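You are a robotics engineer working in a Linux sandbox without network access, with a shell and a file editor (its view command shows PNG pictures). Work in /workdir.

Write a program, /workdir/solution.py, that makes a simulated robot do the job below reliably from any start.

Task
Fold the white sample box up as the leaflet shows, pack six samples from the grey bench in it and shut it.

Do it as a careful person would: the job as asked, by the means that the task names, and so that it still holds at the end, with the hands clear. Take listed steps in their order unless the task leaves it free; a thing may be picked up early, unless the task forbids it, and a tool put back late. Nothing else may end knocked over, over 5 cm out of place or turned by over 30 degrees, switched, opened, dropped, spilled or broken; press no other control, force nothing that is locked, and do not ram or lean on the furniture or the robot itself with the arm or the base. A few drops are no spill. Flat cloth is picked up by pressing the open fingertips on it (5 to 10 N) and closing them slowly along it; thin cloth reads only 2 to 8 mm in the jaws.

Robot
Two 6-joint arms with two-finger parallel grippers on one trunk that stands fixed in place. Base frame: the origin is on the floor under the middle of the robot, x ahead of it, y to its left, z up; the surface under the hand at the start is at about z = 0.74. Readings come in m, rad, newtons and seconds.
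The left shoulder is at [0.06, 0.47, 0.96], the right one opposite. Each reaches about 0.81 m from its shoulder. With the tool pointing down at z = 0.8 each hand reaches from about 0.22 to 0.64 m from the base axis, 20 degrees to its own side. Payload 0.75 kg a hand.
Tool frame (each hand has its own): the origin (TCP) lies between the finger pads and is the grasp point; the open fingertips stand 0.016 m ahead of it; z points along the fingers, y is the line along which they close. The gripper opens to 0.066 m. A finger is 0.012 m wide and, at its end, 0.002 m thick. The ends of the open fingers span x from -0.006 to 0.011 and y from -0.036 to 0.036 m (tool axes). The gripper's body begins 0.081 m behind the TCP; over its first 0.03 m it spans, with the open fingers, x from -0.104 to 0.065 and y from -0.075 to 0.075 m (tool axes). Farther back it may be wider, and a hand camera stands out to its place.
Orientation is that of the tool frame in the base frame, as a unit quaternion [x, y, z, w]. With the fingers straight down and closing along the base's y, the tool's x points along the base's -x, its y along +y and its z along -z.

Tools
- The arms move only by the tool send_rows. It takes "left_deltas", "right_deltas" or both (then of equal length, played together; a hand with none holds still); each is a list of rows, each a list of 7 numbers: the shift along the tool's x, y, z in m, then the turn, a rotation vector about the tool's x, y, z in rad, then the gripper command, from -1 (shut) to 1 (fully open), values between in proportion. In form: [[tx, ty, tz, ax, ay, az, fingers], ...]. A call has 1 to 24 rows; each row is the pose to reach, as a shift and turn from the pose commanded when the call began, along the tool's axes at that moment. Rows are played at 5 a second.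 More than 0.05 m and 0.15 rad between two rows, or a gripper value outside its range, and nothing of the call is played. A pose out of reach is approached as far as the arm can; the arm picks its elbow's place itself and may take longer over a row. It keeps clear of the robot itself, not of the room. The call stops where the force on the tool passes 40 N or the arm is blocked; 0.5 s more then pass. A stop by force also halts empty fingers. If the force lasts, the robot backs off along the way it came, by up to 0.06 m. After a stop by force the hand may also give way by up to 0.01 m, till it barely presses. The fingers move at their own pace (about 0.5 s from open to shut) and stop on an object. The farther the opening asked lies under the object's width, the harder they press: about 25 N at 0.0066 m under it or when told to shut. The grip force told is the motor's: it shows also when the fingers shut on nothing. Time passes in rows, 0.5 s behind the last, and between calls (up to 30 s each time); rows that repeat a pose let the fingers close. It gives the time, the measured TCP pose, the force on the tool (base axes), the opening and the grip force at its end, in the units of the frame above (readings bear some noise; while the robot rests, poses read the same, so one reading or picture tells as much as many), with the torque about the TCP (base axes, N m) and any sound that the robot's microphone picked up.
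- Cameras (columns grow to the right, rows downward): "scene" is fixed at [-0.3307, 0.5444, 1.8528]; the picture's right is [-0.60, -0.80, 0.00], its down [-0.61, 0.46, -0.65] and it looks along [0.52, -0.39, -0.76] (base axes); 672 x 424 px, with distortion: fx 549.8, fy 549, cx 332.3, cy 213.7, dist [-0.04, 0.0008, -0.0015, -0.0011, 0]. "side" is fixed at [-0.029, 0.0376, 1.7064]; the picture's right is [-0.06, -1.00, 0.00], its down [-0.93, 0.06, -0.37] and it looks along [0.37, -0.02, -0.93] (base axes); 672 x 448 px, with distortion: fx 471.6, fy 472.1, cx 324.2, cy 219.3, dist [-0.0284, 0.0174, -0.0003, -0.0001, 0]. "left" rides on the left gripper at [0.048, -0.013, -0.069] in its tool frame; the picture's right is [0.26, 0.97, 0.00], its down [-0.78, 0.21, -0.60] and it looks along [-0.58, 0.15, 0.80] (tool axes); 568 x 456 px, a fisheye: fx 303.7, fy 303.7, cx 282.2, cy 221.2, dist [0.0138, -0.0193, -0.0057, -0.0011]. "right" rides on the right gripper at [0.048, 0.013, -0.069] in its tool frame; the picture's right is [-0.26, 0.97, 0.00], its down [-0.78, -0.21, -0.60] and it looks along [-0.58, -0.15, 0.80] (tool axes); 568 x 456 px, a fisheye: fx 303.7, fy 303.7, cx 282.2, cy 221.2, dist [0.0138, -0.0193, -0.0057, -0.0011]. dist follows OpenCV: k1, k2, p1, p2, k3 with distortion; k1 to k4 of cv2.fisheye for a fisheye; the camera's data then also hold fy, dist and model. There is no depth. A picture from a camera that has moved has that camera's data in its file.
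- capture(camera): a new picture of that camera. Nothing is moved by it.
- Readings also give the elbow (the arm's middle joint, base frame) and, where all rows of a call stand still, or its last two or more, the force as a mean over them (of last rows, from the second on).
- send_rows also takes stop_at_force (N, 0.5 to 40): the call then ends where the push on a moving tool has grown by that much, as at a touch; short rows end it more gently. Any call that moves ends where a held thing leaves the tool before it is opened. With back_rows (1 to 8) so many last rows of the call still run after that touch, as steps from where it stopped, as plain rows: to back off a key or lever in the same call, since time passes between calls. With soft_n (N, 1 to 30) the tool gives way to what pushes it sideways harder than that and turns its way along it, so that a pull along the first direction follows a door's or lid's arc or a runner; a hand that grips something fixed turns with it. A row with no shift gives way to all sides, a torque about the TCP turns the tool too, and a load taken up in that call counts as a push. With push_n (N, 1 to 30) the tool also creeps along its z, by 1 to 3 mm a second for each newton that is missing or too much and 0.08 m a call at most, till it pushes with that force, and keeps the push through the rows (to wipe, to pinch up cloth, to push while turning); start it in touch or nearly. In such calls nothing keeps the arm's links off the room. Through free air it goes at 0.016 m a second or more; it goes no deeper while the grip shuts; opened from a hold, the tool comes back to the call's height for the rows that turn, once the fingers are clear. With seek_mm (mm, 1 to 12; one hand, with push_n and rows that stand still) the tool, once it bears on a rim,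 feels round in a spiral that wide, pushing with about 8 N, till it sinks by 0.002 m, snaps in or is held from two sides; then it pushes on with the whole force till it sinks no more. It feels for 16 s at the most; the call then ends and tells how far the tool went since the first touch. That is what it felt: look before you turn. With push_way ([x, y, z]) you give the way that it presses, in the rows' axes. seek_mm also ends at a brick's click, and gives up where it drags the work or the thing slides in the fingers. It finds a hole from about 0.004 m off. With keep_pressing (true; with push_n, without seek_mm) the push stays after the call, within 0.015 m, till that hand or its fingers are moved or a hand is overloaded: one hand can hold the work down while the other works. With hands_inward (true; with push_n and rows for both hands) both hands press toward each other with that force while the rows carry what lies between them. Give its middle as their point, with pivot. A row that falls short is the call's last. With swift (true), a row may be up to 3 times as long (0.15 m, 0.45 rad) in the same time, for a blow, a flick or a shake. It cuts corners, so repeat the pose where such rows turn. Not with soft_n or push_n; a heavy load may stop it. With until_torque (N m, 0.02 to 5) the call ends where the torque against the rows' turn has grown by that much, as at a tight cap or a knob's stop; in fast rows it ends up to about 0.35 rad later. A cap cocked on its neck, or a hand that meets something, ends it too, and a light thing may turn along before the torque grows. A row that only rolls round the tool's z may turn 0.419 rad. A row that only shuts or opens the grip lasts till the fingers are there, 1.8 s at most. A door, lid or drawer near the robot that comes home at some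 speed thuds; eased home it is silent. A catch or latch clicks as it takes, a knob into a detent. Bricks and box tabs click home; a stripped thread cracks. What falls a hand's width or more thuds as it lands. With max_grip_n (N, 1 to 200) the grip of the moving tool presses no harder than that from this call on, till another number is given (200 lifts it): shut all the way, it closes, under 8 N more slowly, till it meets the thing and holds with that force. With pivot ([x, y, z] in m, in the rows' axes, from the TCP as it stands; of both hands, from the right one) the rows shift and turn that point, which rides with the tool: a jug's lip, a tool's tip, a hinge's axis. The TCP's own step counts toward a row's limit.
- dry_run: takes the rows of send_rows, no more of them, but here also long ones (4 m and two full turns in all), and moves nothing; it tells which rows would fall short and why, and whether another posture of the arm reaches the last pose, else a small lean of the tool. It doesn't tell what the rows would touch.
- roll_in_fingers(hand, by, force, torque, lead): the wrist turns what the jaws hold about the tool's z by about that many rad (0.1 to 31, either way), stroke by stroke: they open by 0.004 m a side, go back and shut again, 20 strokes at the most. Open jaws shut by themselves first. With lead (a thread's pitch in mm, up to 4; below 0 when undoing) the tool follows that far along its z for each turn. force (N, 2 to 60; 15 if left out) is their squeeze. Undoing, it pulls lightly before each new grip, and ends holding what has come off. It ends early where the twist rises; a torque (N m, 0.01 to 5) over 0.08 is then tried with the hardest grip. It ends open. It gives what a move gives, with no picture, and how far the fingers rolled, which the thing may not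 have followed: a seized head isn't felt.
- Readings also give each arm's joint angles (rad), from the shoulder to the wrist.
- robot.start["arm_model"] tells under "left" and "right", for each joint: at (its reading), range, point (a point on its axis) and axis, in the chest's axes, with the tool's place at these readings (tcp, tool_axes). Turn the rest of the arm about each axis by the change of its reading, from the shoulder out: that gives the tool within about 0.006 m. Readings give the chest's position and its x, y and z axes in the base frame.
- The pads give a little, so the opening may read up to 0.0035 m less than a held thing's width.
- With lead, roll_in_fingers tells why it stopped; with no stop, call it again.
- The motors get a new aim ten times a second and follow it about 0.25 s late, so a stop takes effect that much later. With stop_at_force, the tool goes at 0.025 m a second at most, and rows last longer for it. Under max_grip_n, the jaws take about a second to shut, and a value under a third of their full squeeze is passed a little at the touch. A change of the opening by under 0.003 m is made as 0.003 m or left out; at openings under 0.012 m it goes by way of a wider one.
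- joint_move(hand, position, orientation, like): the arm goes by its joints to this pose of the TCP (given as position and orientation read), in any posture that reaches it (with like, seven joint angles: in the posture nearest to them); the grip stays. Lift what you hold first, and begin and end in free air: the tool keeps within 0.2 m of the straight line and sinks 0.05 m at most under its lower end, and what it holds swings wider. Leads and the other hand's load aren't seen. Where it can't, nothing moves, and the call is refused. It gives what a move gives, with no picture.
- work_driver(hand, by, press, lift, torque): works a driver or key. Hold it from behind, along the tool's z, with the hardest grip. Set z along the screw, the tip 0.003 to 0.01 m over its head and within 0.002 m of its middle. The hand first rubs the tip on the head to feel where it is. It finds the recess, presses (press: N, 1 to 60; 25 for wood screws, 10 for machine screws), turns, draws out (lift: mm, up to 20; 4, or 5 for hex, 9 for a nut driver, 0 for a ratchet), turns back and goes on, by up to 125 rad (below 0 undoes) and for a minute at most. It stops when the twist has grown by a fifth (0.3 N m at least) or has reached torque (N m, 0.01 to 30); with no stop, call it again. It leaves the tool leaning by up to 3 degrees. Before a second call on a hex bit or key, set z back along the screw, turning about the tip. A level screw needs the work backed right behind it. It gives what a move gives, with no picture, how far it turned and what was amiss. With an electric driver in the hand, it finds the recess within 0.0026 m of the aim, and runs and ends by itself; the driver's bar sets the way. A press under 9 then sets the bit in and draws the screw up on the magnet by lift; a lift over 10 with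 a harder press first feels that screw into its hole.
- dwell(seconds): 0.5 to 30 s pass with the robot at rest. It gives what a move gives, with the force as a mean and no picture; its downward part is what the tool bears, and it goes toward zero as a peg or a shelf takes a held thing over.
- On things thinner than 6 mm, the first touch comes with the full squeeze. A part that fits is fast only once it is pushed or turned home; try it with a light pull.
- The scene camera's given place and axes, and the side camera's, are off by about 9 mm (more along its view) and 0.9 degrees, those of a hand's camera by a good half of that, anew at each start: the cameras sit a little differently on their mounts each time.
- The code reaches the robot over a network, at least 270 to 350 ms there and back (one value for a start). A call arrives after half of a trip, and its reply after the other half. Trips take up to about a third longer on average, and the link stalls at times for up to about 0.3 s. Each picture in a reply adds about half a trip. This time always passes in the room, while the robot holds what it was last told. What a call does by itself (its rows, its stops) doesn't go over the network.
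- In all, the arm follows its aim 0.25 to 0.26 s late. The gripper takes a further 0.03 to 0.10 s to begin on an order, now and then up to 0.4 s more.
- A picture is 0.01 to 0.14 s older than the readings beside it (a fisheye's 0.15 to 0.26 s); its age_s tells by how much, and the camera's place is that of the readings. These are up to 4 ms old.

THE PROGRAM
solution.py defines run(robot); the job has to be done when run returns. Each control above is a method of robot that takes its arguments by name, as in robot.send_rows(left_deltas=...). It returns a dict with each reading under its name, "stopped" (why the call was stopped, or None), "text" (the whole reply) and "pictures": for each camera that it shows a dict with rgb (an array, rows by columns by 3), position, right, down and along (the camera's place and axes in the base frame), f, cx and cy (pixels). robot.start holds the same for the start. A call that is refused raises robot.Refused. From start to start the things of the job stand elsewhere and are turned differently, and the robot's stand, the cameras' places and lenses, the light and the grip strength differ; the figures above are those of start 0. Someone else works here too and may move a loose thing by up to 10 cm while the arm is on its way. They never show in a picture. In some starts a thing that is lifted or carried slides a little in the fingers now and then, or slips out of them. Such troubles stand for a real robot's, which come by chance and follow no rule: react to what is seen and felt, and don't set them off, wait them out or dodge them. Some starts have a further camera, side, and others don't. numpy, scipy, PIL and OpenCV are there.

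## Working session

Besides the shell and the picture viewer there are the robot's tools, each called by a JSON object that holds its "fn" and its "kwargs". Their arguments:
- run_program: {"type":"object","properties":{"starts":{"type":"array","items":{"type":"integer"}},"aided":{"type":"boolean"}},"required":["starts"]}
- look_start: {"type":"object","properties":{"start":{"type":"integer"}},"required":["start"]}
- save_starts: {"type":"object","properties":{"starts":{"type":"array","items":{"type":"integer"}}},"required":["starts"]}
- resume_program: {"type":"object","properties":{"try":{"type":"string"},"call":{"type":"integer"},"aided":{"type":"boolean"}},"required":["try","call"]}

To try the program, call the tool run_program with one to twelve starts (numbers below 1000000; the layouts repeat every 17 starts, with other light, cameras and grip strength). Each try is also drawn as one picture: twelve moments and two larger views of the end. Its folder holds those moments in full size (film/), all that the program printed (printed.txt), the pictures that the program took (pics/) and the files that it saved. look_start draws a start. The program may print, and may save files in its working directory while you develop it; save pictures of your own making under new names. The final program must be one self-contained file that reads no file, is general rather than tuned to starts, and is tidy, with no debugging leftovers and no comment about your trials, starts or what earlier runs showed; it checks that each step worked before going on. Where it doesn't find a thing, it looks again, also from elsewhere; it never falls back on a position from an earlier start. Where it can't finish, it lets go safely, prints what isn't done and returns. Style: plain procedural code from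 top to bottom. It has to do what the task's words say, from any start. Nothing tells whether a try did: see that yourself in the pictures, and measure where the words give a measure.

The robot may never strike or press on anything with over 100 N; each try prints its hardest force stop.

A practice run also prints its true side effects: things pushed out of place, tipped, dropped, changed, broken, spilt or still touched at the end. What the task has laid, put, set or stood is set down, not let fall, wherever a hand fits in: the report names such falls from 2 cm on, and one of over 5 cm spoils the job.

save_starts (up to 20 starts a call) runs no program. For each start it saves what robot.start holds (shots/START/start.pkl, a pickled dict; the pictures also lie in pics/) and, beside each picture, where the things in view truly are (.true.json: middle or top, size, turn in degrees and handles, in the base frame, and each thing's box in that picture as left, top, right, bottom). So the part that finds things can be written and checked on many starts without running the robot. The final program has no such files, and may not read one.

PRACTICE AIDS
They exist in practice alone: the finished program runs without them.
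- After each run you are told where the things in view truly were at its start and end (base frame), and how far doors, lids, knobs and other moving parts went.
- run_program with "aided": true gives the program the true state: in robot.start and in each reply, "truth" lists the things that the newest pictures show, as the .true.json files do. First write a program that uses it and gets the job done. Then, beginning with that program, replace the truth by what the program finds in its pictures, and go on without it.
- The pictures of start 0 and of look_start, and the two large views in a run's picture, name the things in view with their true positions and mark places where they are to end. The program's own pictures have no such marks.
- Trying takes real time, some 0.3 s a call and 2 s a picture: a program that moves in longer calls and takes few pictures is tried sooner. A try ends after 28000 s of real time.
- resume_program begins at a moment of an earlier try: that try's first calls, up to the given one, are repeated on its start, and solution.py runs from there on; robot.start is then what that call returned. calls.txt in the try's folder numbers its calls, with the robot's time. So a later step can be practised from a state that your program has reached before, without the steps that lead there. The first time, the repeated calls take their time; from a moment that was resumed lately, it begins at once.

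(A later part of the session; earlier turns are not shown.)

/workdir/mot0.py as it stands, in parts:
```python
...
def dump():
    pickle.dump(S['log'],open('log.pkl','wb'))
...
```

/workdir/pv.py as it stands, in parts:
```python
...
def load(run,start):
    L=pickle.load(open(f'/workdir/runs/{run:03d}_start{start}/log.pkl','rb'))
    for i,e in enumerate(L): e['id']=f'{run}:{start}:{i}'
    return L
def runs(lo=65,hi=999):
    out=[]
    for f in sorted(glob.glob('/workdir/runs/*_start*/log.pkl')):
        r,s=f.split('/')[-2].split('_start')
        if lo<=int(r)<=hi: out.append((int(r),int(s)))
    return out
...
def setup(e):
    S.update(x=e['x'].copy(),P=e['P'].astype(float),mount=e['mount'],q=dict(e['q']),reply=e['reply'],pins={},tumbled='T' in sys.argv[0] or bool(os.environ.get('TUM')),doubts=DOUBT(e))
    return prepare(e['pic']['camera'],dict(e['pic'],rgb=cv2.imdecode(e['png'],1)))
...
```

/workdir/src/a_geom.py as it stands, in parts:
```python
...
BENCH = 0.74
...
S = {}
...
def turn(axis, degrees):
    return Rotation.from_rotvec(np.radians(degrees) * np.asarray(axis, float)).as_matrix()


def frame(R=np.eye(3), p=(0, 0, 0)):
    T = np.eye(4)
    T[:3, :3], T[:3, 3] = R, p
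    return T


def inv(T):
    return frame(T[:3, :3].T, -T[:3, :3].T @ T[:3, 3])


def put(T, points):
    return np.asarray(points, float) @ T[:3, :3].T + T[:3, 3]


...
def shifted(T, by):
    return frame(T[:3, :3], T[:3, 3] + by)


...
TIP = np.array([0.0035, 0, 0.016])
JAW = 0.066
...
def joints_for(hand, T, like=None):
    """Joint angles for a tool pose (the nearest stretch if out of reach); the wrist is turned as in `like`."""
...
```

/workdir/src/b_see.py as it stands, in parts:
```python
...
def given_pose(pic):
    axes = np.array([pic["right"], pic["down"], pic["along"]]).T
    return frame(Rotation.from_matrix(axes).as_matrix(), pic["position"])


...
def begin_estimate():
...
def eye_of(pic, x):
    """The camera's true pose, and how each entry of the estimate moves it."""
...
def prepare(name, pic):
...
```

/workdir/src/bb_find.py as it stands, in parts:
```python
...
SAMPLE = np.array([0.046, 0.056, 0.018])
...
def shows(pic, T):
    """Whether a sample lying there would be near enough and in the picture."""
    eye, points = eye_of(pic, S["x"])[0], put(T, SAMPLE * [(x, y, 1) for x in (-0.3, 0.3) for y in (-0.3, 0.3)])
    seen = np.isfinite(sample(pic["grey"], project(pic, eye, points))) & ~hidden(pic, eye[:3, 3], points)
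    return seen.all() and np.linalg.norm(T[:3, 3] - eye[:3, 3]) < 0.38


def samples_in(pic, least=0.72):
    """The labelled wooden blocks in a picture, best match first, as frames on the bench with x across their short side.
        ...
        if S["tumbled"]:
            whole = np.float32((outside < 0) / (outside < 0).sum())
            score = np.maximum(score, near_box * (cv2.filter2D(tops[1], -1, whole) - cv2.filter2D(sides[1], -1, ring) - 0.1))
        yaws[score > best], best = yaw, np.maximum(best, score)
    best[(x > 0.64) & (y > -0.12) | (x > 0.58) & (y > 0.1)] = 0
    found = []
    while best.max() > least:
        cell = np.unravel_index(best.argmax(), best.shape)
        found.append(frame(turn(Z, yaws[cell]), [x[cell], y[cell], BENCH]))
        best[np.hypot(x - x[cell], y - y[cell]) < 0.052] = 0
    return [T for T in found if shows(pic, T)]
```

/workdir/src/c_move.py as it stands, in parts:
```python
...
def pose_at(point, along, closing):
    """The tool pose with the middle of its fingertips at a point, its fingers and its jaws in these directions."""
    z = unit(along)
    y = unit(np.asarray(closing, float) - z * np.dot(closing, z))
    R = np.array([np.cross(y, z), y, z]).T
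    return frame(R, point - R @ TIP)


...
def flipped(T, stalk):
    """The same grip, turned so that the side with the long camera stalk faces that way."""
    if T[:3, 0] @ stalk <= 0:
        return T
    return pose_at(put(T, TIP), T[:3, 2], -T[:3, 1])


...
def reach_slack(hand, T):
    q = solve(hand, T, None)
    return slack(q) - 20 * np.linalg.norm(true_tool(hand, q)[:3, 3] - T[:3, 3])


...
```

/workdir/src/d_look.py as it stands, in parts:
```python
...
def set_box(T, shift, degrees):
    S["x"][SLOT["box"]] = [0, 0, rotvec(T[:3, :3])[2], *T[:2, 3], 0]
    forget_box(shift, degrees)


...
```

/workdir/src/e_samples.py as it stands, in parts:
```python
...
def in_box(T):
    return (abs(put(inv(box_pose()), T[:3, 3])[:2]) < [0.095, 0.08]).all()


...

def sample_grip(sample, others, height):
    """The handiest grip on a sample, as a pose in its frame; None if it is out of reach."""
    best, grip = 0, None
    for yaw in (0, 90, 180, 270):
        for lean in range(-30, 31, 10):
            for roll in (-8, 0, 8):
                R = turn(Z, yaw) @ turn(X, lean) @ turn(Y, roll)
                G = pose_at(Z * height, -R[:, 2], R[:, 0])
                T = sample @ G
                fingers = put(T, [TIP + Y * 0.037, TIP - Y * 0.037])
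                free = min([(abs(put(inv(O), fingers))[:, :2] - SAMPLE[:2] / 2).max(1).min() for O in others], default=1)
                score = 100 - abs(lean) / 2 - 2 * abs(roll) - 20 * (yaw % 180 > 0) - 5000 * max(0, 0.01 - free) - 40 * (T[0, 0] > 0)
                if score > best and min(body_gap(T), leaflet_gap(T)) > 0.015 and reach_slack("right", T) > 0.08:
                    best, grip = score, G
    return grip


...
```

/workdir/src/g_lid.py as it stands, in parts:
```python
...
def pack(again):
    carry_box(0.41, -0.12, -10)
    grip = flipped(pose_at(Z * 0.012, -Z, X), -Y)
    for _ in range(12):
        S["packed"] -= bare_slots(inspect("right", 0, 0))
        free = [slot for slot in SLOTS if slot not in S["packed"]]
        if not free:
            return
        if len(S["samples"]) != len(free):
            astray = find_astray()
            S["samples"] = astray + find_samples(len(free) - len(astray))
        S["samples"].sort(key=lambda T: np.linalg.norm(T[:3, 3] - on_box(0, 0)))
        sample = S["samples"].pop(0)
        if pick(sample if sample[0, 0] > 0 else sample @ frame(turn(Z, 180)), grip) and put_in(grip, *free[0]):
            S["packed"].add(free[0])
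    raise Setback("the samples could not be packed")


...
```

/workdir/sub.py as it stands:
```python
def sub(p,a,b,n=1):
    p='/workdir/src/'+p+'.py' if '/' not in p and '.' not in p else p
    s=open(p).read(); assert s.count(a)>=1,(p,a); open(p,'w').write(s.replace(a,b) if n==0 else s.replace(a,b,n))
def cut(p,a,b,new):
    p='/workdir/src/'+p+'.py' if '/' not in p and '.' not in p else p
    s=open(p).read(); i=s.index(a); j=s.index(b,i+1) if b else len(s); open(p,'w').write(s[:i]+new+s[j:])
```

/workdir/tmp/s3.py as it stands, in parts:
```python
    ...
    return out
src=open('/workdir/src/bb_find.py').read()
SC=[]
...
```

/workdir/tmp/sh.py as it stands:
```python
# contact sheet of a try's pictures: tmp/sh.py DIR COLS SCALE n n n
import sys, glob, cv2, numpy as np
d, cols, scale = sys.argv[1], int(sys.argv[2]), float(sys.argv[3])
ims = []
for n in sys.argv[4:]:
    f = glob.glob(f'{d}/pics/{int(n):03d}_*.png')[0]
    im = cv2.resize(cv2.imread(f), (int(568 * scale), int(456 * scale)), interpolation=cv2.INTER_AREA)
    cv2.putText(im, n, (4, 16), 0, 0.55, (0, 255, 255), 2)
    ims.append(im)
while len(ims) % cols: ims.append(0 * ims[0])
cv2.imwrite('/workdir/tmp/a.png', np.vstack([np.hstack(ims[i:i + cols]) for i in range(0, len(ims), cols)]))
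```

View /workdir/tmp/a.png

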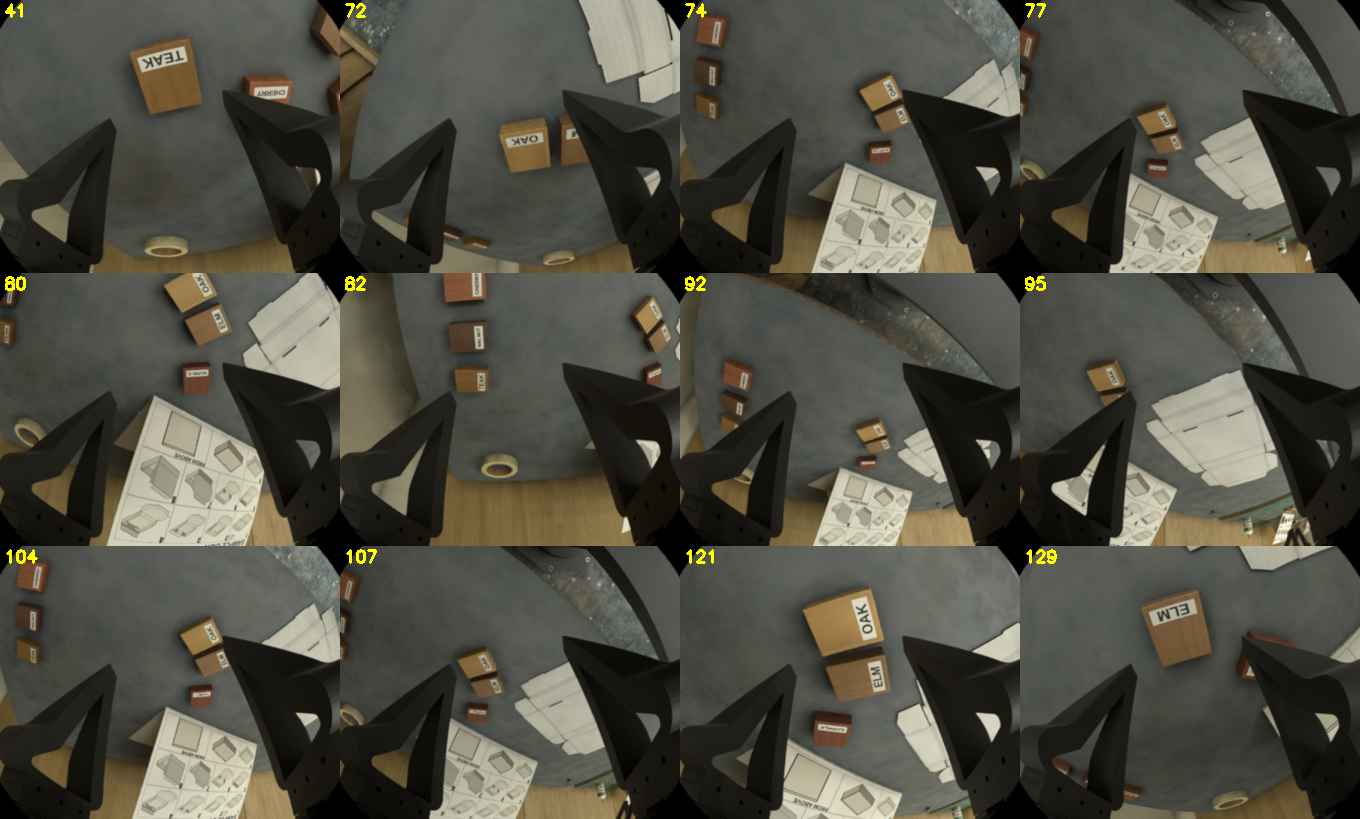

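```bash
cd /workdir && cat > tmp/plain.py <<'EOF'
# pictures of plain runs with a nominal estimate
exec(open('/workdir/pv.py').read())
import json
E0=load(82,116)[0]
def plain(run,start,n,box=(0.404,0.22,-19)):
    f=glob.glob(f'/workdir/runs/{run:03d}_start{start}/pics/{n:03d}_*.png')[0]
    j=json.load(open(f[:-3]+'json')); name=f.split('_')[-1][:-4]
    begin_estimate(); S.update(mount=E0['mount'],q=dict(E0['q']),reply=dict(E0['reply'],right_width=JAW),pins={},tumbled=False,doubts={})
    set_box(frame(turn(Z,box[2]),[box[0],box[1],BENCH]),0,0)
    pic=dict(j,rgb=cv2.imread(f)[...,::-1].copy())
    for k in ('position','right','down','along'): pic[k]=np.array(pic[k])
    S['q'][name]=joints_for(name,given_pose(pic)@inv(S['mount'][name]))
    return prepare(name,pic)
def scored(pic):
    out=[]
    for least in np.arange(1.2,0.3,-0.02):
        pass
    return out
EOF
cat > tmp/p1.py <<'EOF'
exec(open('/workdir/tmp/plain.py').read())
src=''.join(open(f).read() for f in ['/workdir/src/bb_find.py'])
src=src.replace("found.append(frame(turn(Z, yaws[cell]), [x[cell], y[cell], BENCH]))","found.append(frame(turn(Z, yaws[cell]), [x[cell], y[cell], BENCH])); SC[id(found[-1])]=best[cell]")
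SC={}; exec(src)
for n in (74,77,80,82,85,87,90,92,95,104,107,109,112,114,116,119,121):
    pic=plain(83,2005,n)
    print(n,[(int(T[0,3]*1000),int(T[1,3]*1000),round(float(SC[id(T)]),2)) for T in samples_in(pic,0.4)], 'shows', [int(shows(pic,frame(p=[*p,BENCH]))) for p in ((0.42,-0.06),(0.466,-0.034))])
EOF
python3 tmp/p1.py
```

```text
74 [(496, -373, 0.93), (422, -377, 0.88), (426, -85, 0.72), (458, -41, 0.65)] shows [0, 1]
77 [(422, -87, 0.73), (454, -41, 0.7), (214, -37, 0.41)] shows [1, 1]
80 [(464, -39, 0.93), (552, -7, 0.91), (430, -85, 0.91)] shows [1, 1]
82 [(498, -377, 0.96), (574, -377, 0.94), (424, -381, 0.88), (424, -81, 0.67)] shows [0, 0]
85 [(416, -379, 0.97)] shows [0, 0]
87 [(582, -377, 0.96), (460, -35, 0.87), (506, -379, 0.87)] shows [0, 1]
90 [(462, -37, 0.95), (430, -83, 0.92)] shows [1, 1]
92 [(412, -377, 0.95)] shows [0, 0]
95 [(422, -85, 0.73), (200, 10, 0.54)] shows [0, 0]
104 [(496, -373, 0.92), (422, -377, 0.87), (426, -85, 0.71), (456, -41, 0.67)] shows [0, 1]
107 [(422, -87, 0.74), (454, -41, 0.7), (216, -35, 0.43)] shows [1, 1]
109 [(464, -39, 0.93), (554, -5, 0.92), (430, -85, 0.91)] shows [1, 1]
112 [(498, -377, 0.97), (574, -377, 0.94), (424, -381, 0.92), (424, -81, 0.68)] shows [0, 0]
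114 [(416, -379, 0.96)] shows [0, 0]
116 [(582, -377, 0.96), (460, -35, 0.87)] shows [0, 1]
119 [(462, -37, 0.96), (430, -83, 0.92), (550, -5, 0.82)] shows [1, 1]
121 [(552, -9, 0.85), (432, -85, 0.8), (464, -39, 0.75)] shows [0, 1]
```

```bash
cd /workdir && python3 tmp/sh.py runs/083_start2005 3 0.75 87 90 116; cat > tmp/p2.py <<'EOF'
exec(open('/workdir/pv.py').read())
src=open('/workdir/src/bb_find.py').read()
src=src.replace("found.append(frame(turn(Z, yaws[cell]), [x[cell], y[cell], BENCH]))","found.append(frame(turn(Z, yaws[cell]), [x[cell], y[cell], BENCH])); SC[id(found[-1])]=best[cell]")
SC={}; exec(src)
part=int(sys.argv[1]); rows=[]
for k,(r,s) in enumerate(runs(71)):
    if k%2!=part: continue
    for e in load(r,s):
        if 'find_samples' not in e['who'] or 'samples' not in e: continue
        pic=setup(e); F=samples_in(pic,0.45); eye=eye_of(pic,S['x'])[0]
        true=[np.array(t['centre'][:2]) for t in e['samples']]
        for T in F:
            d=min([np.linalg.norm(T[:2,3]-t) for t in true],default=1)
            rows.append(('find',e['id'],e['who'],round(float(SC[id(T)]),2),round(d*1000),np.round(T[:2,3]*1000).tolist(),round(np.linalg.norm(T[:3,3]-eye[:3,3])*1000),bool(in_box(T))))
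        for t in true:
            T=frame(p=[*t,BENCH])
            if shows(pic,T) and not any(np.linalg.norm(G[:2,3]-t)<0.02 for G in F):
                rows.append(('miss',e['id'],e['who'],0,0,np.round(t*1000).tolist(),round(np.linalg.norm(T[:3,3]-eye[:3,3])*1000),bool(in_box(T))))
pickle.dump(rows,open(f'/workdir/tmp/p2_{part}.pkl','wb'))
EOF
(OMP_NUM_THREADS=1 timeout 550 python3 tmp/p2.py 0 & OMP_NUM_THREADS=1 timeout 550 python3 tmp/p2.py 1; wait); python3 - <<'EOF'
import pickle
R=sum((pickle.load(open(f'/workdir/tmp/p2_{p}.pkl','rb')) for p in (0,1)),[])
R=[r for r in R if not r[7]]
print(len({r[1] for r in R}),'pics')
T=[r for r in R if r[0]=='find' and r[4]<20]; Fp=[r for r in R if r[0]=='find' and r[4]>=20]; M=[r for r in R if r[0]=='miss']
print('true',len(T),'of them <=.72',sum(r[3]<=.72 for r in T),'miss',len(M),'false',len(Fp))
for r in sorted(Fp,key=lambda r:-r[3])[:15]: print(r)
for r in M[:25]: print(r)
EOF
```

```text
Traceback (most recent call last):
  File "<stdin>", line 2, in <module>
  File "<stdin>", line 2, in <genexpr>
FileNotFoundError: [Errno 2] No such file or directory: '/workdir/tmp/p2_0.pkl'
```

View /workdir/tmp/a.png

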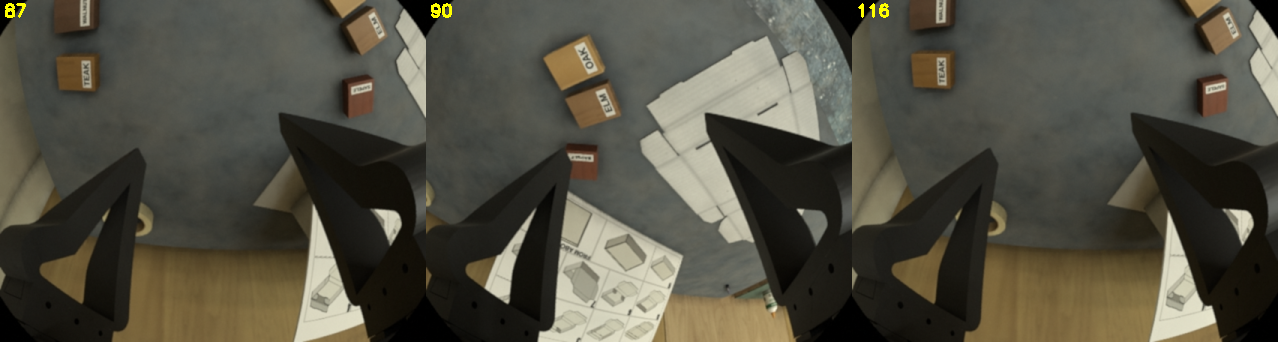

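```bash
cd /workdir && sed -i 's/enumerate(runs(71))/enumerate(runs(75))/' tmp/p2.py && (OMP_NUM_THREADS=1 OPENBLAS_NUM_THREADS=1 nohup python3 tmp/p2.py 0 > tmp/p2_0.log 2>&1 &) ; cd /workdir; (OMP_NUM_THREADS=1 OPENBLAS_NUM_THREADS=1 nohup python3 tmp/p2.py 1 > tmp/p2_1.log 2>&1 &); sleep 5; cat off.py | head -70; cat exp_drop.py; cat build.sh; cat res.py
```

```text
# offline kinematic check against a perfectly tracking fake robot: python3 off.py LAYOUT [FROM_STEP] [UNTIL_STEP]
import glob,pickle,sys,json
from scipy.spatial import cKDTree
exec(''.join(open(f).read() for f in sorted(glob.glob('/workdir/src/[a-w]*_*.py'))))
def boxpts(x,y,z,d=10):
    g=[np.linspace(a,b,max(2,int((b-a)/d)+1)) for a,b in (x,y,z)]
    return np.stack(np.meshgrid(*g),-1).reshape(-1,3)
BODYP=np.r_[boxpts((-22,22),(-75,75),(-103,-76)),boxpts((-104,-60),(-22,22),(-125,-85)),boxpts((-60,30),(-30,30),(-200,-103),15),boxpts((38,65),(-22,22),(-80,-59))]*MM
def fingers(w):
    P=[]
    for z in np.linspace(8,-76,15):
        d=16-z; hx=min(28,5+d*0.34); t=min(28,1.5+d*0.45)
        P+=[(3.5*(d<30)+sx*hx,s*(w*500+y),z) for s in(-1,1) for sx in(-1,0,1) for y in (d*0.087,t)]
    return np.array(P)*MM
W={}
def merge(known,seen): return [F for F in known if all(np.linalg.norm(F[:3,3]-T[:3,3])>0.035 for T in seen)]+seen
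def caller():
    f=sys._getframe(2); n=[]
    while f and len(n)<2:
        if f.f_code.co_name not in ('play','move','squeeze'): n.append(f.f_code.co_name+f':{f.f_lineno-f.f_code.co_firstlineno}')
        f=f.f_back
    return '<'.join(n)
class Fake:
    Refused=KeyError
    def __init__(s,n):
        s.start=pickle.load(open(f'/workdir/shots/{n}/start.pkl','rb')); s.t=0
    def reply(s):
        r={'stopped':None,'text':'','clock':s.t,'heard':'click'}
        for h in HANDS:
            q=S['goal'][h]; r[h+'_joint angles']=np.insert(q,2,0); r[h+'_position']=told(h,q)[:3,3]; o=S['opening'][h]
            r[h+'_width']=o if o>0 else S['w0']; r[h+'_grasp_force']=20*(o==0)
        return r
    def send_rows(s,**k):
        s.t+=max(len(k.get(h+'_deltas',[])) for h in HANDS)*.2+.9
        return s.reply()
    def joint_move(s,**k): return s.reply()
def low(k,v,extra=''):
    if v<W.get(k,(9,))[0]: W[k]=(v,extra)
def cloud(h,T,w): return put(T,np.r_[BODYP,fingers(w)])
_play=play
def play(paths,**o):
    who=caller(); W.clear()
    if not who.startswith('travel'): S['w0']={"start_front":.002,'pick':.045,'put_in':.045,'set_down':.045,'bend_in_air':.002,'wings_in':.002}.get(who.split(':')[0],.009)
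    for h,path in paths.items():
        oh=HANDS[h=='left']; tree=cKDTree(cloud(oh,meant(oh),S['opening'][oh])); w=S['opening'][h]; q=S['goal'][h]
        fr=panel_frames(box_pose(),fold_angles())
        bp=cKDTree(np.concatenate([put(fr[n],RIM_PLACE[RIM_PANEL==i]) for i,n in enumerate(NAMES)]))
        for T,op,wr in path:
            w=w if op is None else op; q=solve(h,T,q); qq=q+GIVE*SIGN[h]*[wr@twists(F)[:,:3]@ax for F,ax in zip(chain(h,q),AXES)]; j=np.minimum(qq-LOW,HIGH-qq)
            low('slack',j.min(),f'{h[0]}{j.argmin()+1}'); low('miss',-np.linalg.norm(true_tool(h,q)[:3,3]-T[:3,3]),h[0])
            low('pitch',abs(q[4]),h[0]); low('elbow',abs(q[2])-0.197,h[0]); low('room',body_gap(T),h[0]); low('easel',leaflet_gap(T),h[0]); low('box',bp.query(put(T,BODYP))[0].min(),h[0])
            if len(paths)==1: low('hands',tree.query(cloud(h,T,w))[0].min())
            if who.startswith('travel'): low('fing',bp.query(put(T,fingers(w)))[0].min(),h[0])
    lim=dict(elbow=0.35,pitch=0.2,slack=0.1,miss=-0.001,room=0.01,easel=0.0,box=0.01,hands=0.02,fing=0.004)
    bad=' '.join(f"{k} {v*(1 if k in('slack','pitch','elbow') else 1000):.{2 if k in('slack','pitch','elbow') else 0}f}{e}" for k,(v,e) in W.items() if v<lim[k])
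    if bad: print('  ',who,bad)
    return _play(paths,**o)
picture=look=lambda *a:None
settle=search_box=lambda *a,**k:None
_fb=find_box
def find_box():
    S["lost"]=False; _fb()
fit=accept=prepare=lambda *a,**k:None
match_fingers=lambda *a:True
import os
OFF=np.array(eval(os.environ.get('OFF','0,0,0')),float)
_sb=set_box
def set_box(T,a,b): _sb(frame(turn(Z,OFF[2])@T[:3,:3],T[:3,3]+[*OFF[:2]*MM,0]) if a==0.01 or a==0.004 else T,a,b)
PACKED=[]
def bare_slots(pic): return set(SLOTS[len(PACKED):])
# practice only: open the fingers over the front wall, to try the recovery
_play2, NTH = play, [0]
def play(paths, **options):
    f = sys._getframe(1)
    if f.f_code.co_name == "carry" and len(f.f_locals["stops"]) == 4:
        NTH[0] += 1
        cut = {1: -58, 4: -72, 7: -104}.get(NTH[0])
        if cut:
            rows = paths["right"]
            k = [put(inv(box_pose()) @ r[0], TIP)[1] * 1000 > cut for r in rows].index(True)
            T = shifted(rows[k][0], box_way(0, 1) * (cut * MM - put(inv(box_pose()) @ rows[k][0], TIP)[1]))
            paths = {"right": rows[:k] + [row(T)] * 2 + [row(T, 0.054)] * 3 + [row(shifted(T, Z * 0.03), 0.054)] * 2 + [row(shifted(T, Z * 0.03), 0)] * 3}
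            trace(f"DROP {put(inv(box_pose()) @ T, TIP) * 1000}", True)
            _play2(paths, **options)
            picture("right")
            trace("tilts " + str([(fmt(put(inv(box_pose()), t["centre"]) * 1000), t["tilt"]) for t in LOG[-1]["samples"] if t["centre"][1] > -0.27]), True)
            return
    _play2(paths, **options)
_lay = lay_flat
def lay_flat(grip, x):
    _lay(grip, x)
    picture("right")
    trace("after " + str([(fmt(put(inv(box_pose()), t["centre"]) * 1000), t["tilt"]) for t in LOG[-1]["samples"] if t["centre"][1] > -0.27]), True)
#!/bin/bash
cd /workdir; cat src/[a-w]*_*.py src/x_dev.py ${1:-exp.py} > solution.py; python3 -m py_compile solution.py
# python3 res.py STEP UNTIL|- RUN:START ...: build solution.py that resumes those tries at that step
import sys,glob,pickle,base64,zlib,subprocess
subprocess.run(['./build.sh'])
out={}
for a in sys.argv[3:]:
    r,s=a.split(':'); d=glob.glob(f'runs/{int(r):03d}_start{s}')[0]
    c=pickle.load(open(d+'/ckpt.pkl','rb'))[sys.argv[1]]
    out[pickle.loads(c[1])['reply']['clock']]=c; print('try',d[5:],'call',c[0])
open('solution.py','a').write(f'\n\nFROM = "{sys.argv[1]}"\nUNTIL = "{sys.argv[2]}"\nRESUME = "{base64.b64encode(zlib.compress(pickle.dumps(out))).decode()}"\n')
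```

```bash
cd /workdir && sed -n 70,200p off.py; cat tmp/p2_0.log tmp/p2_1.log; cat src/x_dev.py | cut -c1-200 | sed -n 1,214p
```

```text
def bare_slots(pic): return set(SLOTS[len(PACKED):])
shows=lambda *a:True
hidden_=0
_put=put_in
def put_in(grip,x,y): _put(grip,x,y); PACKED.append(frame(p=on_box(x,y,3))); return True
def samples_in(pic,least=0): return [T for T in SAMPLES]
_pick=pick
def pick(sample,grip):
    r=_pick(sample,grip); SAMPLES[:]=[T for T in SAMPLES if np.linalg.norm(T[:3,3]-sample[:3,3])>0.03]; return r
_park=park
def park(*a):
    p=_park(*a)
    if p is not None: SAMPLES.append(p)
    return p
if __name__=='__main__':
  for n in map(int,sys.argv[1].split(',')):
    r=Fake(n); begin(r); S['w0']=0.009
    for h in HANDS: S['aim'][h]=told(h,S['q'][h])
    T={}; SAMPLES=[]; PACKED.clear()
    for f in glob.glob(f'/workdir/shots/{n}/pics/*.true.json'):
        t=json.load(open(f)); t=t if isinstance(t,list) else t['things']
        T.update({x['name']:x for x in t}); SAMPLES=merge(SAMPLES,[frame(turn(Z,x['yaw']),[*x['centre'][:2],BENCH]) for x in t if x['name']=='sample'])
    b=T['white sample box']; set_box(frame(turn(Z,b['yaw']),b['centre']),0,0)
    for _,step in STEPS:
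        if step.__name__==(sys.argv+[None])[2]: break
        if step.__name__=='clear_bench' and len(SAMPLES)<6: continue
        try: step(0)
        except Setback as e: print('  SETBACK',e)
        print(n,step.__name__,f'{r.t:.0f}s')
        if len(sys.argv)>3: stand_back(); find_box()
    else: stand_back()


import pickle, sys, base64, zlib, time
np.set_printoptions(precision=1, suppress=True, linewidth=200)
LOG, TR, SHOWN, CKPT, CALLS, TRACE = [], {}, {}, {}, [0], []
RESUME = FROM = UNTIL = None
CHEAT = False
AB = {n: "".join(w[0] for w in n.split()) for n in NAMES}
fmt = lambda v, d=0: ",".join(f"{x:.{d}f}" for x in v)


def trace(s, loud=False):
    s = f"{S['reply']['clock']:.0f} {s}"
    TRACE.append(s)
    if loud:
        print(s)


def truth(reply=None):
    reply = reply or S["reply"]
    now = CALLS[0]
    for t in reply.get("truth", []):
        if t["name"].startswith("white sample box"):
            TR[t["name"][17:] or "base"] = dict(t, call=now)
    TR["samples"] = dict(all=[t for t in reply.get("truth", []) if t["name"] == "sample"])
    if all(TR.get(n, {}).get("call") == now for n in ("base", "lid")) and TR.get("back wall", {}).get("call") != now:
        b = TR["base"]
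        d = (np.array(TR["lid"]["pivot"]) - b["centre"]) @ turn(Z, b["yaw"])
        TR["back wall"] = dict(now=np.degrees(np.arctan2(d[2], d[1] - 0.0815)), call=now)
    return TR


def state():
    t = TR
    if "base" not in t:
        return ""
    b = t["base"]
    s = f"box {b['centre'][0]*1000:.0f},{b['centre'][1]*1000:.0f},{b['yaw']:.0f}" + (f" t{b['tilt']}" if b["tilt"] else "")
    if SHOWN.get("box") == s:
        s = ""
    else:
        SHOWN["box"] = s
    return s + "".join(f" {AB[n]}={v['now']:.0f}" for n, v in t.items() if n in FOLDS and abs(v["now"] - SHOWN.get(n, 0)) > 1.4 and not SHOWN.update({n: v["now"]}))


def caller():
    f = sys._getframe(2)
    names = []
    while f and len(names) < 2:
        if f.f_code.co_name not in ("play", "move", "note", "look", "squeeze", "_play", "<lambda>", "inspect", "check_folds", "hover", "wrapped", "carry_out"):
            names.append(f.f_code.co_name + (f":{f.f_lineno - f.f_code.co_firstlineno}" if not names else ""))
        f = f.f_back
    return names[0] if not names[0].startswith("travel") else "travel<" + names[1]


_note = note
def note(reply):
    _note(reply)
    truth(reply)
    for line in reply["text"].split("\n"):
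        if line and not line.startswith(("left_", "right_", "chest", "clock", "left joints", "right joints", "stops so far")):
            trace("## " + line[:160])
    return reply


_play = play
def play(paths, **options):
    who = caller()
    try:
        _play(paths, **options)
    finally:
        s, B, r = state(), inv(box_pose()), S["reply"]
        if not who.startswith("travel") or s or holding():
            for h in list(paths) + list(S["pins"]) * who.startswith(("start_front", "rub_up")):
                tip = put(B @ where(h), TIP) * 1000
                s += f" |{h[0]} {fmt(tip)} lag {fmt(tip - put(B @ meant(h), TIP) * 1000)} w{r[h + '_width'] * 1000:.1f} g{r[h + '_grasp_force']:.0f} F{fmt(np.array(r[h + '_force']) @ B[:3, :3].T)}"
            if holding() and TR["samples"]["all"]:
                t = min(TR["samples"]["all"], key=lambda t: np.linalg.norm(t["centre"] - where("right")[:3, 3]))
                s += f" held {fmt((put(inv(where('right')), t['centre']) - TIP) * 1000)} t{t['tilt']}"
            trace(f"#{CALLS[0]} {who} {s}")


_picture = picture
def picture(name):
    reply = S["robot"].capture(camera=name)
    pic = prepare(name, reply["pictures"][name])
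    truth(reply)
    seen = list(TR["samples"]["all"])
    if "truth" in reply and name != "scene":
        truth(S["robot"].capture(camera="scene"))
    S["pic"] = pic
    LOG.append(dict(pic={k: v for k, v in pic.items() if k not in ("grey", "rgb")}, x=S["x"].copy(), P=S["P"].astype(np.float32), mount=S["mount"], q=dict(S["q"]), who=caller(), call=CALLS[0],
                    reply={k: v for k, v in S["reply"].items() if k not in ("pictures", "truth", "text")}, base=TR.get("base"), samples=seen, held=holding(),
                    folds={n: v["now"] for n, v in TR.items() if n in FOLDS and v["call"] >= CALLS[0] - 1}, png=cv2.imencode(".jpg", pic["rgb"], [1, 97])[1]))
    return pic


def inject(folds):
    b = TR["base"]
    S["x"][116:119] = np.radians(b["yaw"]), *b["centre"][:2]
    i = np.arange(116, 119)
    S["P"][i] = 0; S["P"][:, i] = 0; S["P"][i, i] = np.square([0.006, 0.0006, 0.0006])
    for n, a in folds.items():
        set_fold(n, a, 0.6)


_match_box = match_box
def match_box(pic, doubts):
    r = _match_box(pic, doubts)
    S["match"] = f"{r['good'].sum()}/{len(r['good'])}"
    return r


_look = look
def look(camera, doubts=None, share=0.5):
    x0, P0, failed, t0 = S["x"].copy(), S["P"].copy(), "", time.process_time()
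    try:
        _look(camera, doubts, share)
    except Setback:
        failed = " FAILED"
        if not CHEAT:
            LOG[-1].update(doubts=dict(doubts or {}), after=S["x"].copy(), look=True)
            trace(f"look {camera} {caller()} FAILED", True)
            raise
    e = LOG[-1]
    e.update(doubts=dict(doubts or {}), after=S["x"].copy(), look=True)
    if "base" in TR:
        b, f, x = TR["base"], fold_angles(), S["x"][SLOT["box"]]
        d, dyaw = (x[3:5] - b["centre"][:2]) * 1000, np.degrees(x[2]) - b["yaw"]
        d -= S.get("offset", 0)
        wrong = {n: a for n, a in e["folds"].items() if abs(f[n] - a) > (4 if n in SIDES + LID + FRONT[:1] else 8)}
        big = bool(failed or wrong or abs(dyaw) > 1.6 or abs(d).max() > (4 if "offset" in S else 25))
        trace(f"#{CALLS[0]} look {camera} {caller()}{failed} {S['match']} err {fmt(d)},{dyaw:.1f} " + " ".join(f"{AB[n]}{f[n]:.0f}/{a:.0f}" for n, a in wrong.items()) + " FIX" * (big and CHEAT) + f" {
        if big and CHEAT:
            S["fixes"] = S.get("fixes", 0) + 1
            S["x"], S["P"] = x0, P0
            inject(e["folds"])
            S["x"][117:119] += S.get("offset", 0) * MM
            r = match_box(S["pic"], {})
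            if r["good"].sum() > 25:
                accept(r)
    else:
        x = S["x"][SLOT["box"]]
        trace(f"#{CALLS[0]} look {camera} {caller()} {S['match']} box {fmt(x[3:5] * 1000)},{np.degrees(x[2]):.0f} moved {fmt((S['x'] - x0)[117:119] * 1000)} " + " ".join(f"{AB[n]}={angle_of(n):.0f}" f
    return S["pic"]


class Counting:
    def __init__(self, robot):
        self.robot, self.start, self.Refused = robot, robot.start, robot.Refused

    def __getattr__(self, name):
        def call(**kw):
            CALLS[0] += 1
            return getattr(self.robot, name)(**kw)
        return call


def checkpoint(label):
    keep = {k: v for k, v in S.items() if k not in ("robot", "pic")}
    keep["reply"] = {k: v for k, v in S["reply"].items() if k != "pictures"}
    CKPT[label] = (CALLS[0], pickle.dumps(keep), pickle.dumps(TR))


class Done(BaseException):
    pass


def staged(step):
    def wrapped(again):
        if not again:
            checkpoint(step.__name__)
            if step.__name__ == UNTIL:
                raise Done
        trace(f"== {step.__name__} {again}")
        fixes = S.get("fixes", 0)
        try:
            step(again)
        except (Setback, S["robot"].Refused) as trouble:
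            trace(f"{step.__name__} SETBACK {str(trouble)[:90]}", True)
            if again + 1 >= GIVE_UP:
                raise Done
            raise
        if step.__name__ == "survey" and "base" in TR:
            S["offset"] = (S["x"][117:119] - TR["base"]["centre"][:2]) * 1000
        trace(f"{step.__name__} ok" + (f" ({S['fixes'] - fixes} fixes)" if S.get("fixes", 0) > fixes else ""))
    wrapped.__name__ = step.__name__
    return wrapped


GIVE_UP = 9
_begin, _run = begin, run
def begin(robot):
    if not RESUME:
        return _begin(robot)
    known = pickle.loads(zlib.decompress(base64.b64decode(RESUME)))
    CALLS[0], saved, tr = known[min(known, key=lambda t: abs(t - robot.start["clock"]))]
    S.update(pickle.loads(saved), robot=robot)
    TR.update(pickle.loads(tr))


def run(robot):
    global STEPS
    names = [step.__name__ for _, step in STEPS]
    STEPS = [(a, staged(globals()[step.__name__])) for a, step in STEPS[names.index(FROM) if FROM else 0:]]
    try:
        _run(Counting(robot))
    except Done:
        pass
    finally:
        checkpoint("end")
        open("trace.txt", "w").write("\n".join(TRACE) + "\n")
        pickle.dump(LOG, open("log.pkl", "wb"))
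        pickle.dump(CKPT, open("ckpt.pkl", "wb"))
```

```bash
cd /workdir && for i in $(seq 55); do [ -f tmp/p2_0.pkl -a -f tmp/p2_1.pkl ] && break; sleep 10; done; cat tmp/p2_*.log; ls tmp/p2_*; cat > tmp/p3.py <<'EOF'
import pickle
R=sum((pickle.load(open(f'/workdir/tmp/p2_{p}.pkl','rb')) for p in (0,1)),[])
R=[r for r in R if not r[7]]
print(len({r[1] for r in R}),'pics')
T=[r for r in R if r[0]=='find' and r[4]<20]; Fp=[r for r in R if r[0]=='find' and r[4]>=20]; M=[r for r in R if r[0]=='miss']
print('true',len(T),'of them <=.72',sum(r[3]<=.72 for r in T),'miss',len(M),'false',len(Fp))
for r in sorted(Fp,key=lambda r:-r[3])[:15]: print(r[1:7])
for r in M[:20]: print(r[:2],r[5:7])
EOF
python3 tmp/p3.py
```

```text
tmp/p2_0.log
tmp/p2_1.logTraceback (most recent call last):
  File "/workdir/tmp/p3.py", line 2, in <module>
    R=sum((pickle.load(open(f'/workdir/tmp/p2_{p}.pkl','rb')) for p in (0,1)),[])
  File "/workdir/tmp/p3.py", line 2, in <genexpr>
    R=sum((pickle.load(open(f'/workdir/tmp/p2_{p}.pkl','rb')) for p in (0,1)),[])
                       ~~~~^^^^^^^^^^^^^^^^^^^^^^^^^^^^^^^^^
FileNotFoundError: [Errno 2] No such file or directory: '/workdir/tmp/p2_0.pkl'
```

```bash
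cd /workdir; ps -eo pid,etime,time,pcpu,rss,cmd | grep p2.py | grep -v grep; ls -la tmp/p2_*; cat tmp/p2_*.log; cmp solution.py good_083.py && echo "solution.py = good_083"
```

```text
-rw-r--r-- 1 agent agent     0 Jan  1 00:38 tmp/p2_0.log
-rw-r--r-- 1 agent agent 42700 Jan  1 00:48 tmp/p2_0.pkl
-rw-r--r-- 1 agent agent     0 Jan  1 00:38 tmp/p2_1.log
solution.py = good_083
```

```bash
cd /workdir && python3 - <<'EOF'
from sub import sub
sub('src/e_samples.py', '''def sample_grip(sample, others, height):''', '''def finger_room(T, others):
    """How far the open fingers keep from these samples."""
    fingers = put(T, [TIP + Y * 0.037, TIP - Y * 0.037])
    return min([(abs(put(inv(O), fingers))[:, :2] - SAMPLE[:2] / 2).max(1).min() for O in others], default=1)


def sample_grip(sample, others, height):''')
sub('src/e_samples.py', '''                fingers = put(T, [TIP + Y * 0.037, TIP - Y * 0.037])
                free = min([(abs(put(inv(O), fingers))[:, :2] - SAMPLE[:2] / 2).max(1).min() for O in others], default=1)
                score = 100 - abs(lean) / 2 - 2 * abs(roll) - 20 * (yaw % 180 > 0) - 5000 * max(0, 0.01 - free) - 40 * (T[0, 0] > 0)
''', '''                score = 100 - abs(lean) / 2 - 2 * abs(roll) - 20 * (yaw % 180 > 0) - 5000 * max(0, 0.01 - finger_room(T, others)) - 40 * (T[0, 0] > 0)
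''')
EOF
cat > tmp/r1.py <<'EOF'
exec(open('/workdir/tmp/plain.py').read())
begin_estimate(); S['x'][:]=E0['x']
grip = flipped(pose_at(Z * 0.012, -Z, X), -Y)
print('upright slack (grip / hover) and best leaning grip')
for y in (-0.42,-0.375,-0.33,-0.295,-0.25,-0.2):
    s=''
    for x in (0.25,0.28,0.35,0.59,0.61,0.63,0.65,0.67,0.69):
        P=frame(p=[x,y,BENCH]); G=sample_grip(P,[],0.008)
        s+=f" | {x:.2f} {reach_slack('right',P@grip):5.2f} {reach_slack('right',shifted(P@grip,Z*.06)):5.2f} {'none' if G is None else int(np.degrees(np.arccos(-G[2,2])))}"
    print(y,s)
for yaw in range(-90,91,30):
    print(yaw,[round(reach_slack('right',frame(turn(Z,yaw),[x,y,BENCH])@grip),2) for x,y in ((.35,-.375),(.59,-.375),(.59,-.295),(.35,-.295))])
EOF
python3 tmp/r1.py; ls tmp/p2_*pkl; python3 tmp/p3.py
```

```text
upright slack (grip / hover) and best leaning grip
-0.42  | 0.25  0.42  0.46 8 | 0.28  0.52  0.56 0 | 0.35  0.77  0.80 0 | 0.59  0.35  0.45 0 | 0.61  0.28  0.37 0 | 0.63  0.19  0.28 0 | 0.65  0.07  0.14 8 | 0.67 -0.25 -0.23 8 | 0.69 -0.65 -0.63 20
-0.375  | 0.25  0.47  0.51 8 | 0.28  0.57  0.60 0 | 0.35  0.81  0.84 0 | 0.59  0.33  0.43 0 | 0.61  0.26  0.35 0 | 0.63  0.17  0.25 0 | 0.65  0.03  0.09 8 | 0.67 -0.35 -0.33 8 | 0.69 -0.75 -0.73 20
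-0.33  | 0.25  0.55  0.59 8 | 0.28  0.64  0.68 0 | 0.35  0.87  0.90 0 | 0.59  0.30  0.39 0 | 0.61  0.22  0.30 0 | 0.63  0.11  0.19 0 | 0.65 -0.11 -0.10 8 | 0.67 -0.52 -0.50 12 | 0.69 -0.91 -0.89 20
-0.295  | 0.25  0.63  0.67 8 | 0.28  0.72  0.75 0 | 0.35  0.84  0.95 0 | 0.59  0.26  0.35 0 | 0.61  0.17  0.25 0 | 0.63  0.05  0.11 10 | 0.65 -0.31 -0.28 8 | 0.67 -0.69 -0.67 20 | 0.69 -1.08 -1.05 20
-0.25  | 0.25  0.63  0.63 8 | 0.28  0.70  0.70 0 | 0.35  0.79  0.84 0 | 0.59  0.19  0.27 0 | 0.61  0.08  0.15 10 | 0.63 -0.21 -0.19 30 | 0.65 -0.59 -0.56 12 | 0.67 -0.96 -0.94 20 | 0.69 -1.34 -1.32 30
-0.2  | 0.25  0.53  0.53 8 | 0.28  0.60  0.60 0 | 0.35  0.72  0.74 0 | 0.59  0.06  0.13 10 | 0.61 -0.24 -0.22 20 | 0.63 -0.60 -0.58 12 | 0.65 -0.97 -0.94 21 | 0.67 -1.33 -1.31 30 | 0.69 -1.70 -1.68 30
-90 [np.float64(0.23), np.float64(0.09), np.float64(0.23), np.float64(0.46)]
-60 [np.float64(0.12), np.float64(0.26), np.float64(0.11), np.float64(-0.07)]
-30 [np.float64(0.65), np.float64(0.34), np.float64(0.27), np.float64(0.42)]
0 [np.float64(0.81), np.float64(0.33), np.float64(0.26), np.float64(0.84)]
30 [np.float64(0.82), np.float64(0.33), np.float64(0.25), np.float64(0.83)]
60 [np.float64(0.83), np.float64(0.32), np.float64(0.25), np.float64(0.83)]
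90 [np.float64(0.83), np.float64(0.32), np.float64(0.24), np.float64(0.83)]
tmp/p2_0.pkl
tmp/p2_1.pkl
492 pics
true 1029 of them <=.72 12 miss 40 false 62
('79:102:25', 'find_samples:7', 0.98, 21, [522.0, -368.0], 284)
('79:102:26', 'find_samples:7', 0.98, 24, [362.0, -368.0], 277)
('79:102:24', 'find_samples:7', 0.96, 32, [600.0, -270.0], 346)
('79:102:25', 'find_samples:7', 0.96, 25, [604.0, -364.0], 321)
('79:102:22', 'find_samples:7', 0.95, 32, [518.0, -350.0], 358)
('79:102:13', 'find_samples:7', 0.94, 25, [462.0, -106.0], 302)
('79:102:14', 'find_samples:7', 0.94, 27, [318.0, -116.0], 273)
('79:102:22', 'find_samples:7', 0.94, 33, [440.0, -350.0], 326)
('79:102:24', 'find_samples:7', 0.94, 21, [488.0, -64.0], 272)
('79:102:25', 'find_samples:7', 0.94, 22, [444.0, -370.0], 266)
('79:102:14', 'find_samples:7', 0.93, 30, [370.0, -194.0], 290)
('79:102:14', 'find_samples:7', 0.93, 21, [232.0, -56.0], 282)
('79:102:14', 'find_samples:7', 0.92, 29, [366.0, -18.0], 315)
('79:102:15', 'find_samples:7', 0.92, 23, [466.0, -112.0], 262)
('79:102:15', 'find_samples:7', 0.92, 25, [560.0, -24.0], 302)
('miss', '75:13:24') ([512.0, -373.0], 345)
('miss', '75:15:15') ([434.0, -83.0], 280)
('miss', '79:102:13') ([546.0, -45.0], 365)
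('miss', '79:102:13') ([450.0, -128.0], 292)
('miss', '79:102:13') ([358.0, -46.0], 300)
('miss', '79:102:14') ([358.0, -46.0], 302)
('miss', '79:102:14') ([223.0, -75.0], 277)
('miss', '79:102:14') ([362.0, -223.0], 293)
('miss', '79:102:14') ([309.0, -141.0], 269)
('miss', '79:102:15') ([546.0, -45.0], 291)
('miss', '79:102:22') ([503.0, -378.0], 364)
('miss', '79:102:22') ([582.0, -297.0], 375)
('miss', '79:102:22') ([475.0, -81.0], 314)
('miss', '79:102:24') ([582.0, -297.0], 351)
('miss', '79:102:24') ([475.0, -81.0], 267)
('miss', '79:102:25') ([583.0, -377.0], 312)
('miss', '79:102:25') ([503.0, -378.0], 279)
('miss', '79:102:25') ([582.0, -297.0], 308)
('miss', '79:102:26') ([423.0, -378.0], 301)
('miss', '79:102:26') ([343.0, -382.0], 274)
```

```bash
cd /workdir && sed -i "s/R=\[r for r in R if not r\[7\]\]/R=[r for r in R if not r[7] and not r[1].startswith('79:102')]/" tmp/p3.py && echo "print([(r[1],r[3],r[6]) for r in T if r[3]<=.72])" >> tmp/p3.py && python3 tmp/p3.py
```

```text
484 pics
true 1028 of them <=.72 12 miss 22 false 37
('80:107:114', 'find_samples:7', 0.67, 112, [500.0, -32.0], 338)
('80:107:72', 'find_samples:7', 0.66, 110, [500.0, -34.0], 337)
('80:107:86', 'find_samples:7', 0.66, 110, [500.0, -34.0], 336)
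('80:107:100', 'find_samples:7', 0.66, 110, [500.0, -34.0], 335)
('80:102:133', 'find_samples:7', 0.62, 87, [470.0, -20.0], 338)
('80:102:174', 'find_samples:7', 0.62, 87, [470.0, -20.0], 338)
('80:102:93', 'find_samples:7', 0.61, 90, [472.0, -18.0], 338)
('80:102:106', 'find_samples:7', 0.61, 89, [470.0, -18.0], 339)
('80:102:147', 'find_samples:7', 0.61, 87, [470.0, -20.0], 338)
('80:102:120', 'find_samples:7', 0.6, 87, [470.0, -20.0], 336)
('80:102:161', 'find_samples:7', 0.6, 87, [470.0, -20.0], 337)
('82:121:17', 'find_samples:7', 0.56, 370, [296.0, -454.0], 304)
('75:14:24', 'find_samples:7', 0.56, 37, [410.0, -348.0], 321)
('75:43:63', 'find_samples:7', 0.55, 64, [432.0, -444.0], 281)
('76:43:7', 'find_samples:7', 0.54, 65, [434.0, -444.0], 281)
('miss', '75:13:24') ([512.0, -373.0], 345)
('miss', '75:15:15') ([434.0, -83.0], 280)
('miss', '79:104:15') ([394.0, 12.0], 300)
('miss', '80:102:92') ([334.0, -205.0], 296)
('miss', '80:102:95') ([334.0, -205.0], 301)
('miss', '80:102:105') ([334.0, -205.0], 294)
('miss', '80:102:108') ([334.0, -205.0], 302)
('miss', '80:102:119') ([334.0, -205.0], 294)
('miss', '80:102:122') ([334.0, -205.0], 301)
('miss', '80:102:132') ([334.0, -205.0], 294)
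('miss', '80:102:135') ([334.0, -205.0], 303)
('miss', '80:102:146') ([334.0, -205.0], 294)
('miss', '80:102:149') ([334.0, -205.0], 302)
('miss', '80:102:160') ([334.0, -205.0], 295)
('miss', '80:102:163') ([334.0, -205.0], 302)
('miss', '80:102:173') ([334.0, -205.0], 295)
('miss', '80:102:176') ([334.0, -205.0], 303)
('miss', '81:115:13') ([524.0, -204.0], 327)
('miss', '81:115:61') ([435.0, -371.0], 339)
('miss', '81:115:71') ([435.0, -371.0], 339)
[('75:13:14', 0.66, 371), ('80:102:89', 0.6, 274), ('80:102:102', 0.61, 275), ('80:102:116', 0.59, 275), ('80:102:129', 0.61, 273), ('80:102:136', 0.7, 312), ('80:102:143', 0.61, 272), ('80:102:157', 0.59, 274), ('80:102:170', 0.6, 273), ('80:102:177', 0.72, 312), ('79:109:16', 0.53, 276), ('82:126:16', 0.51, 283)]
```

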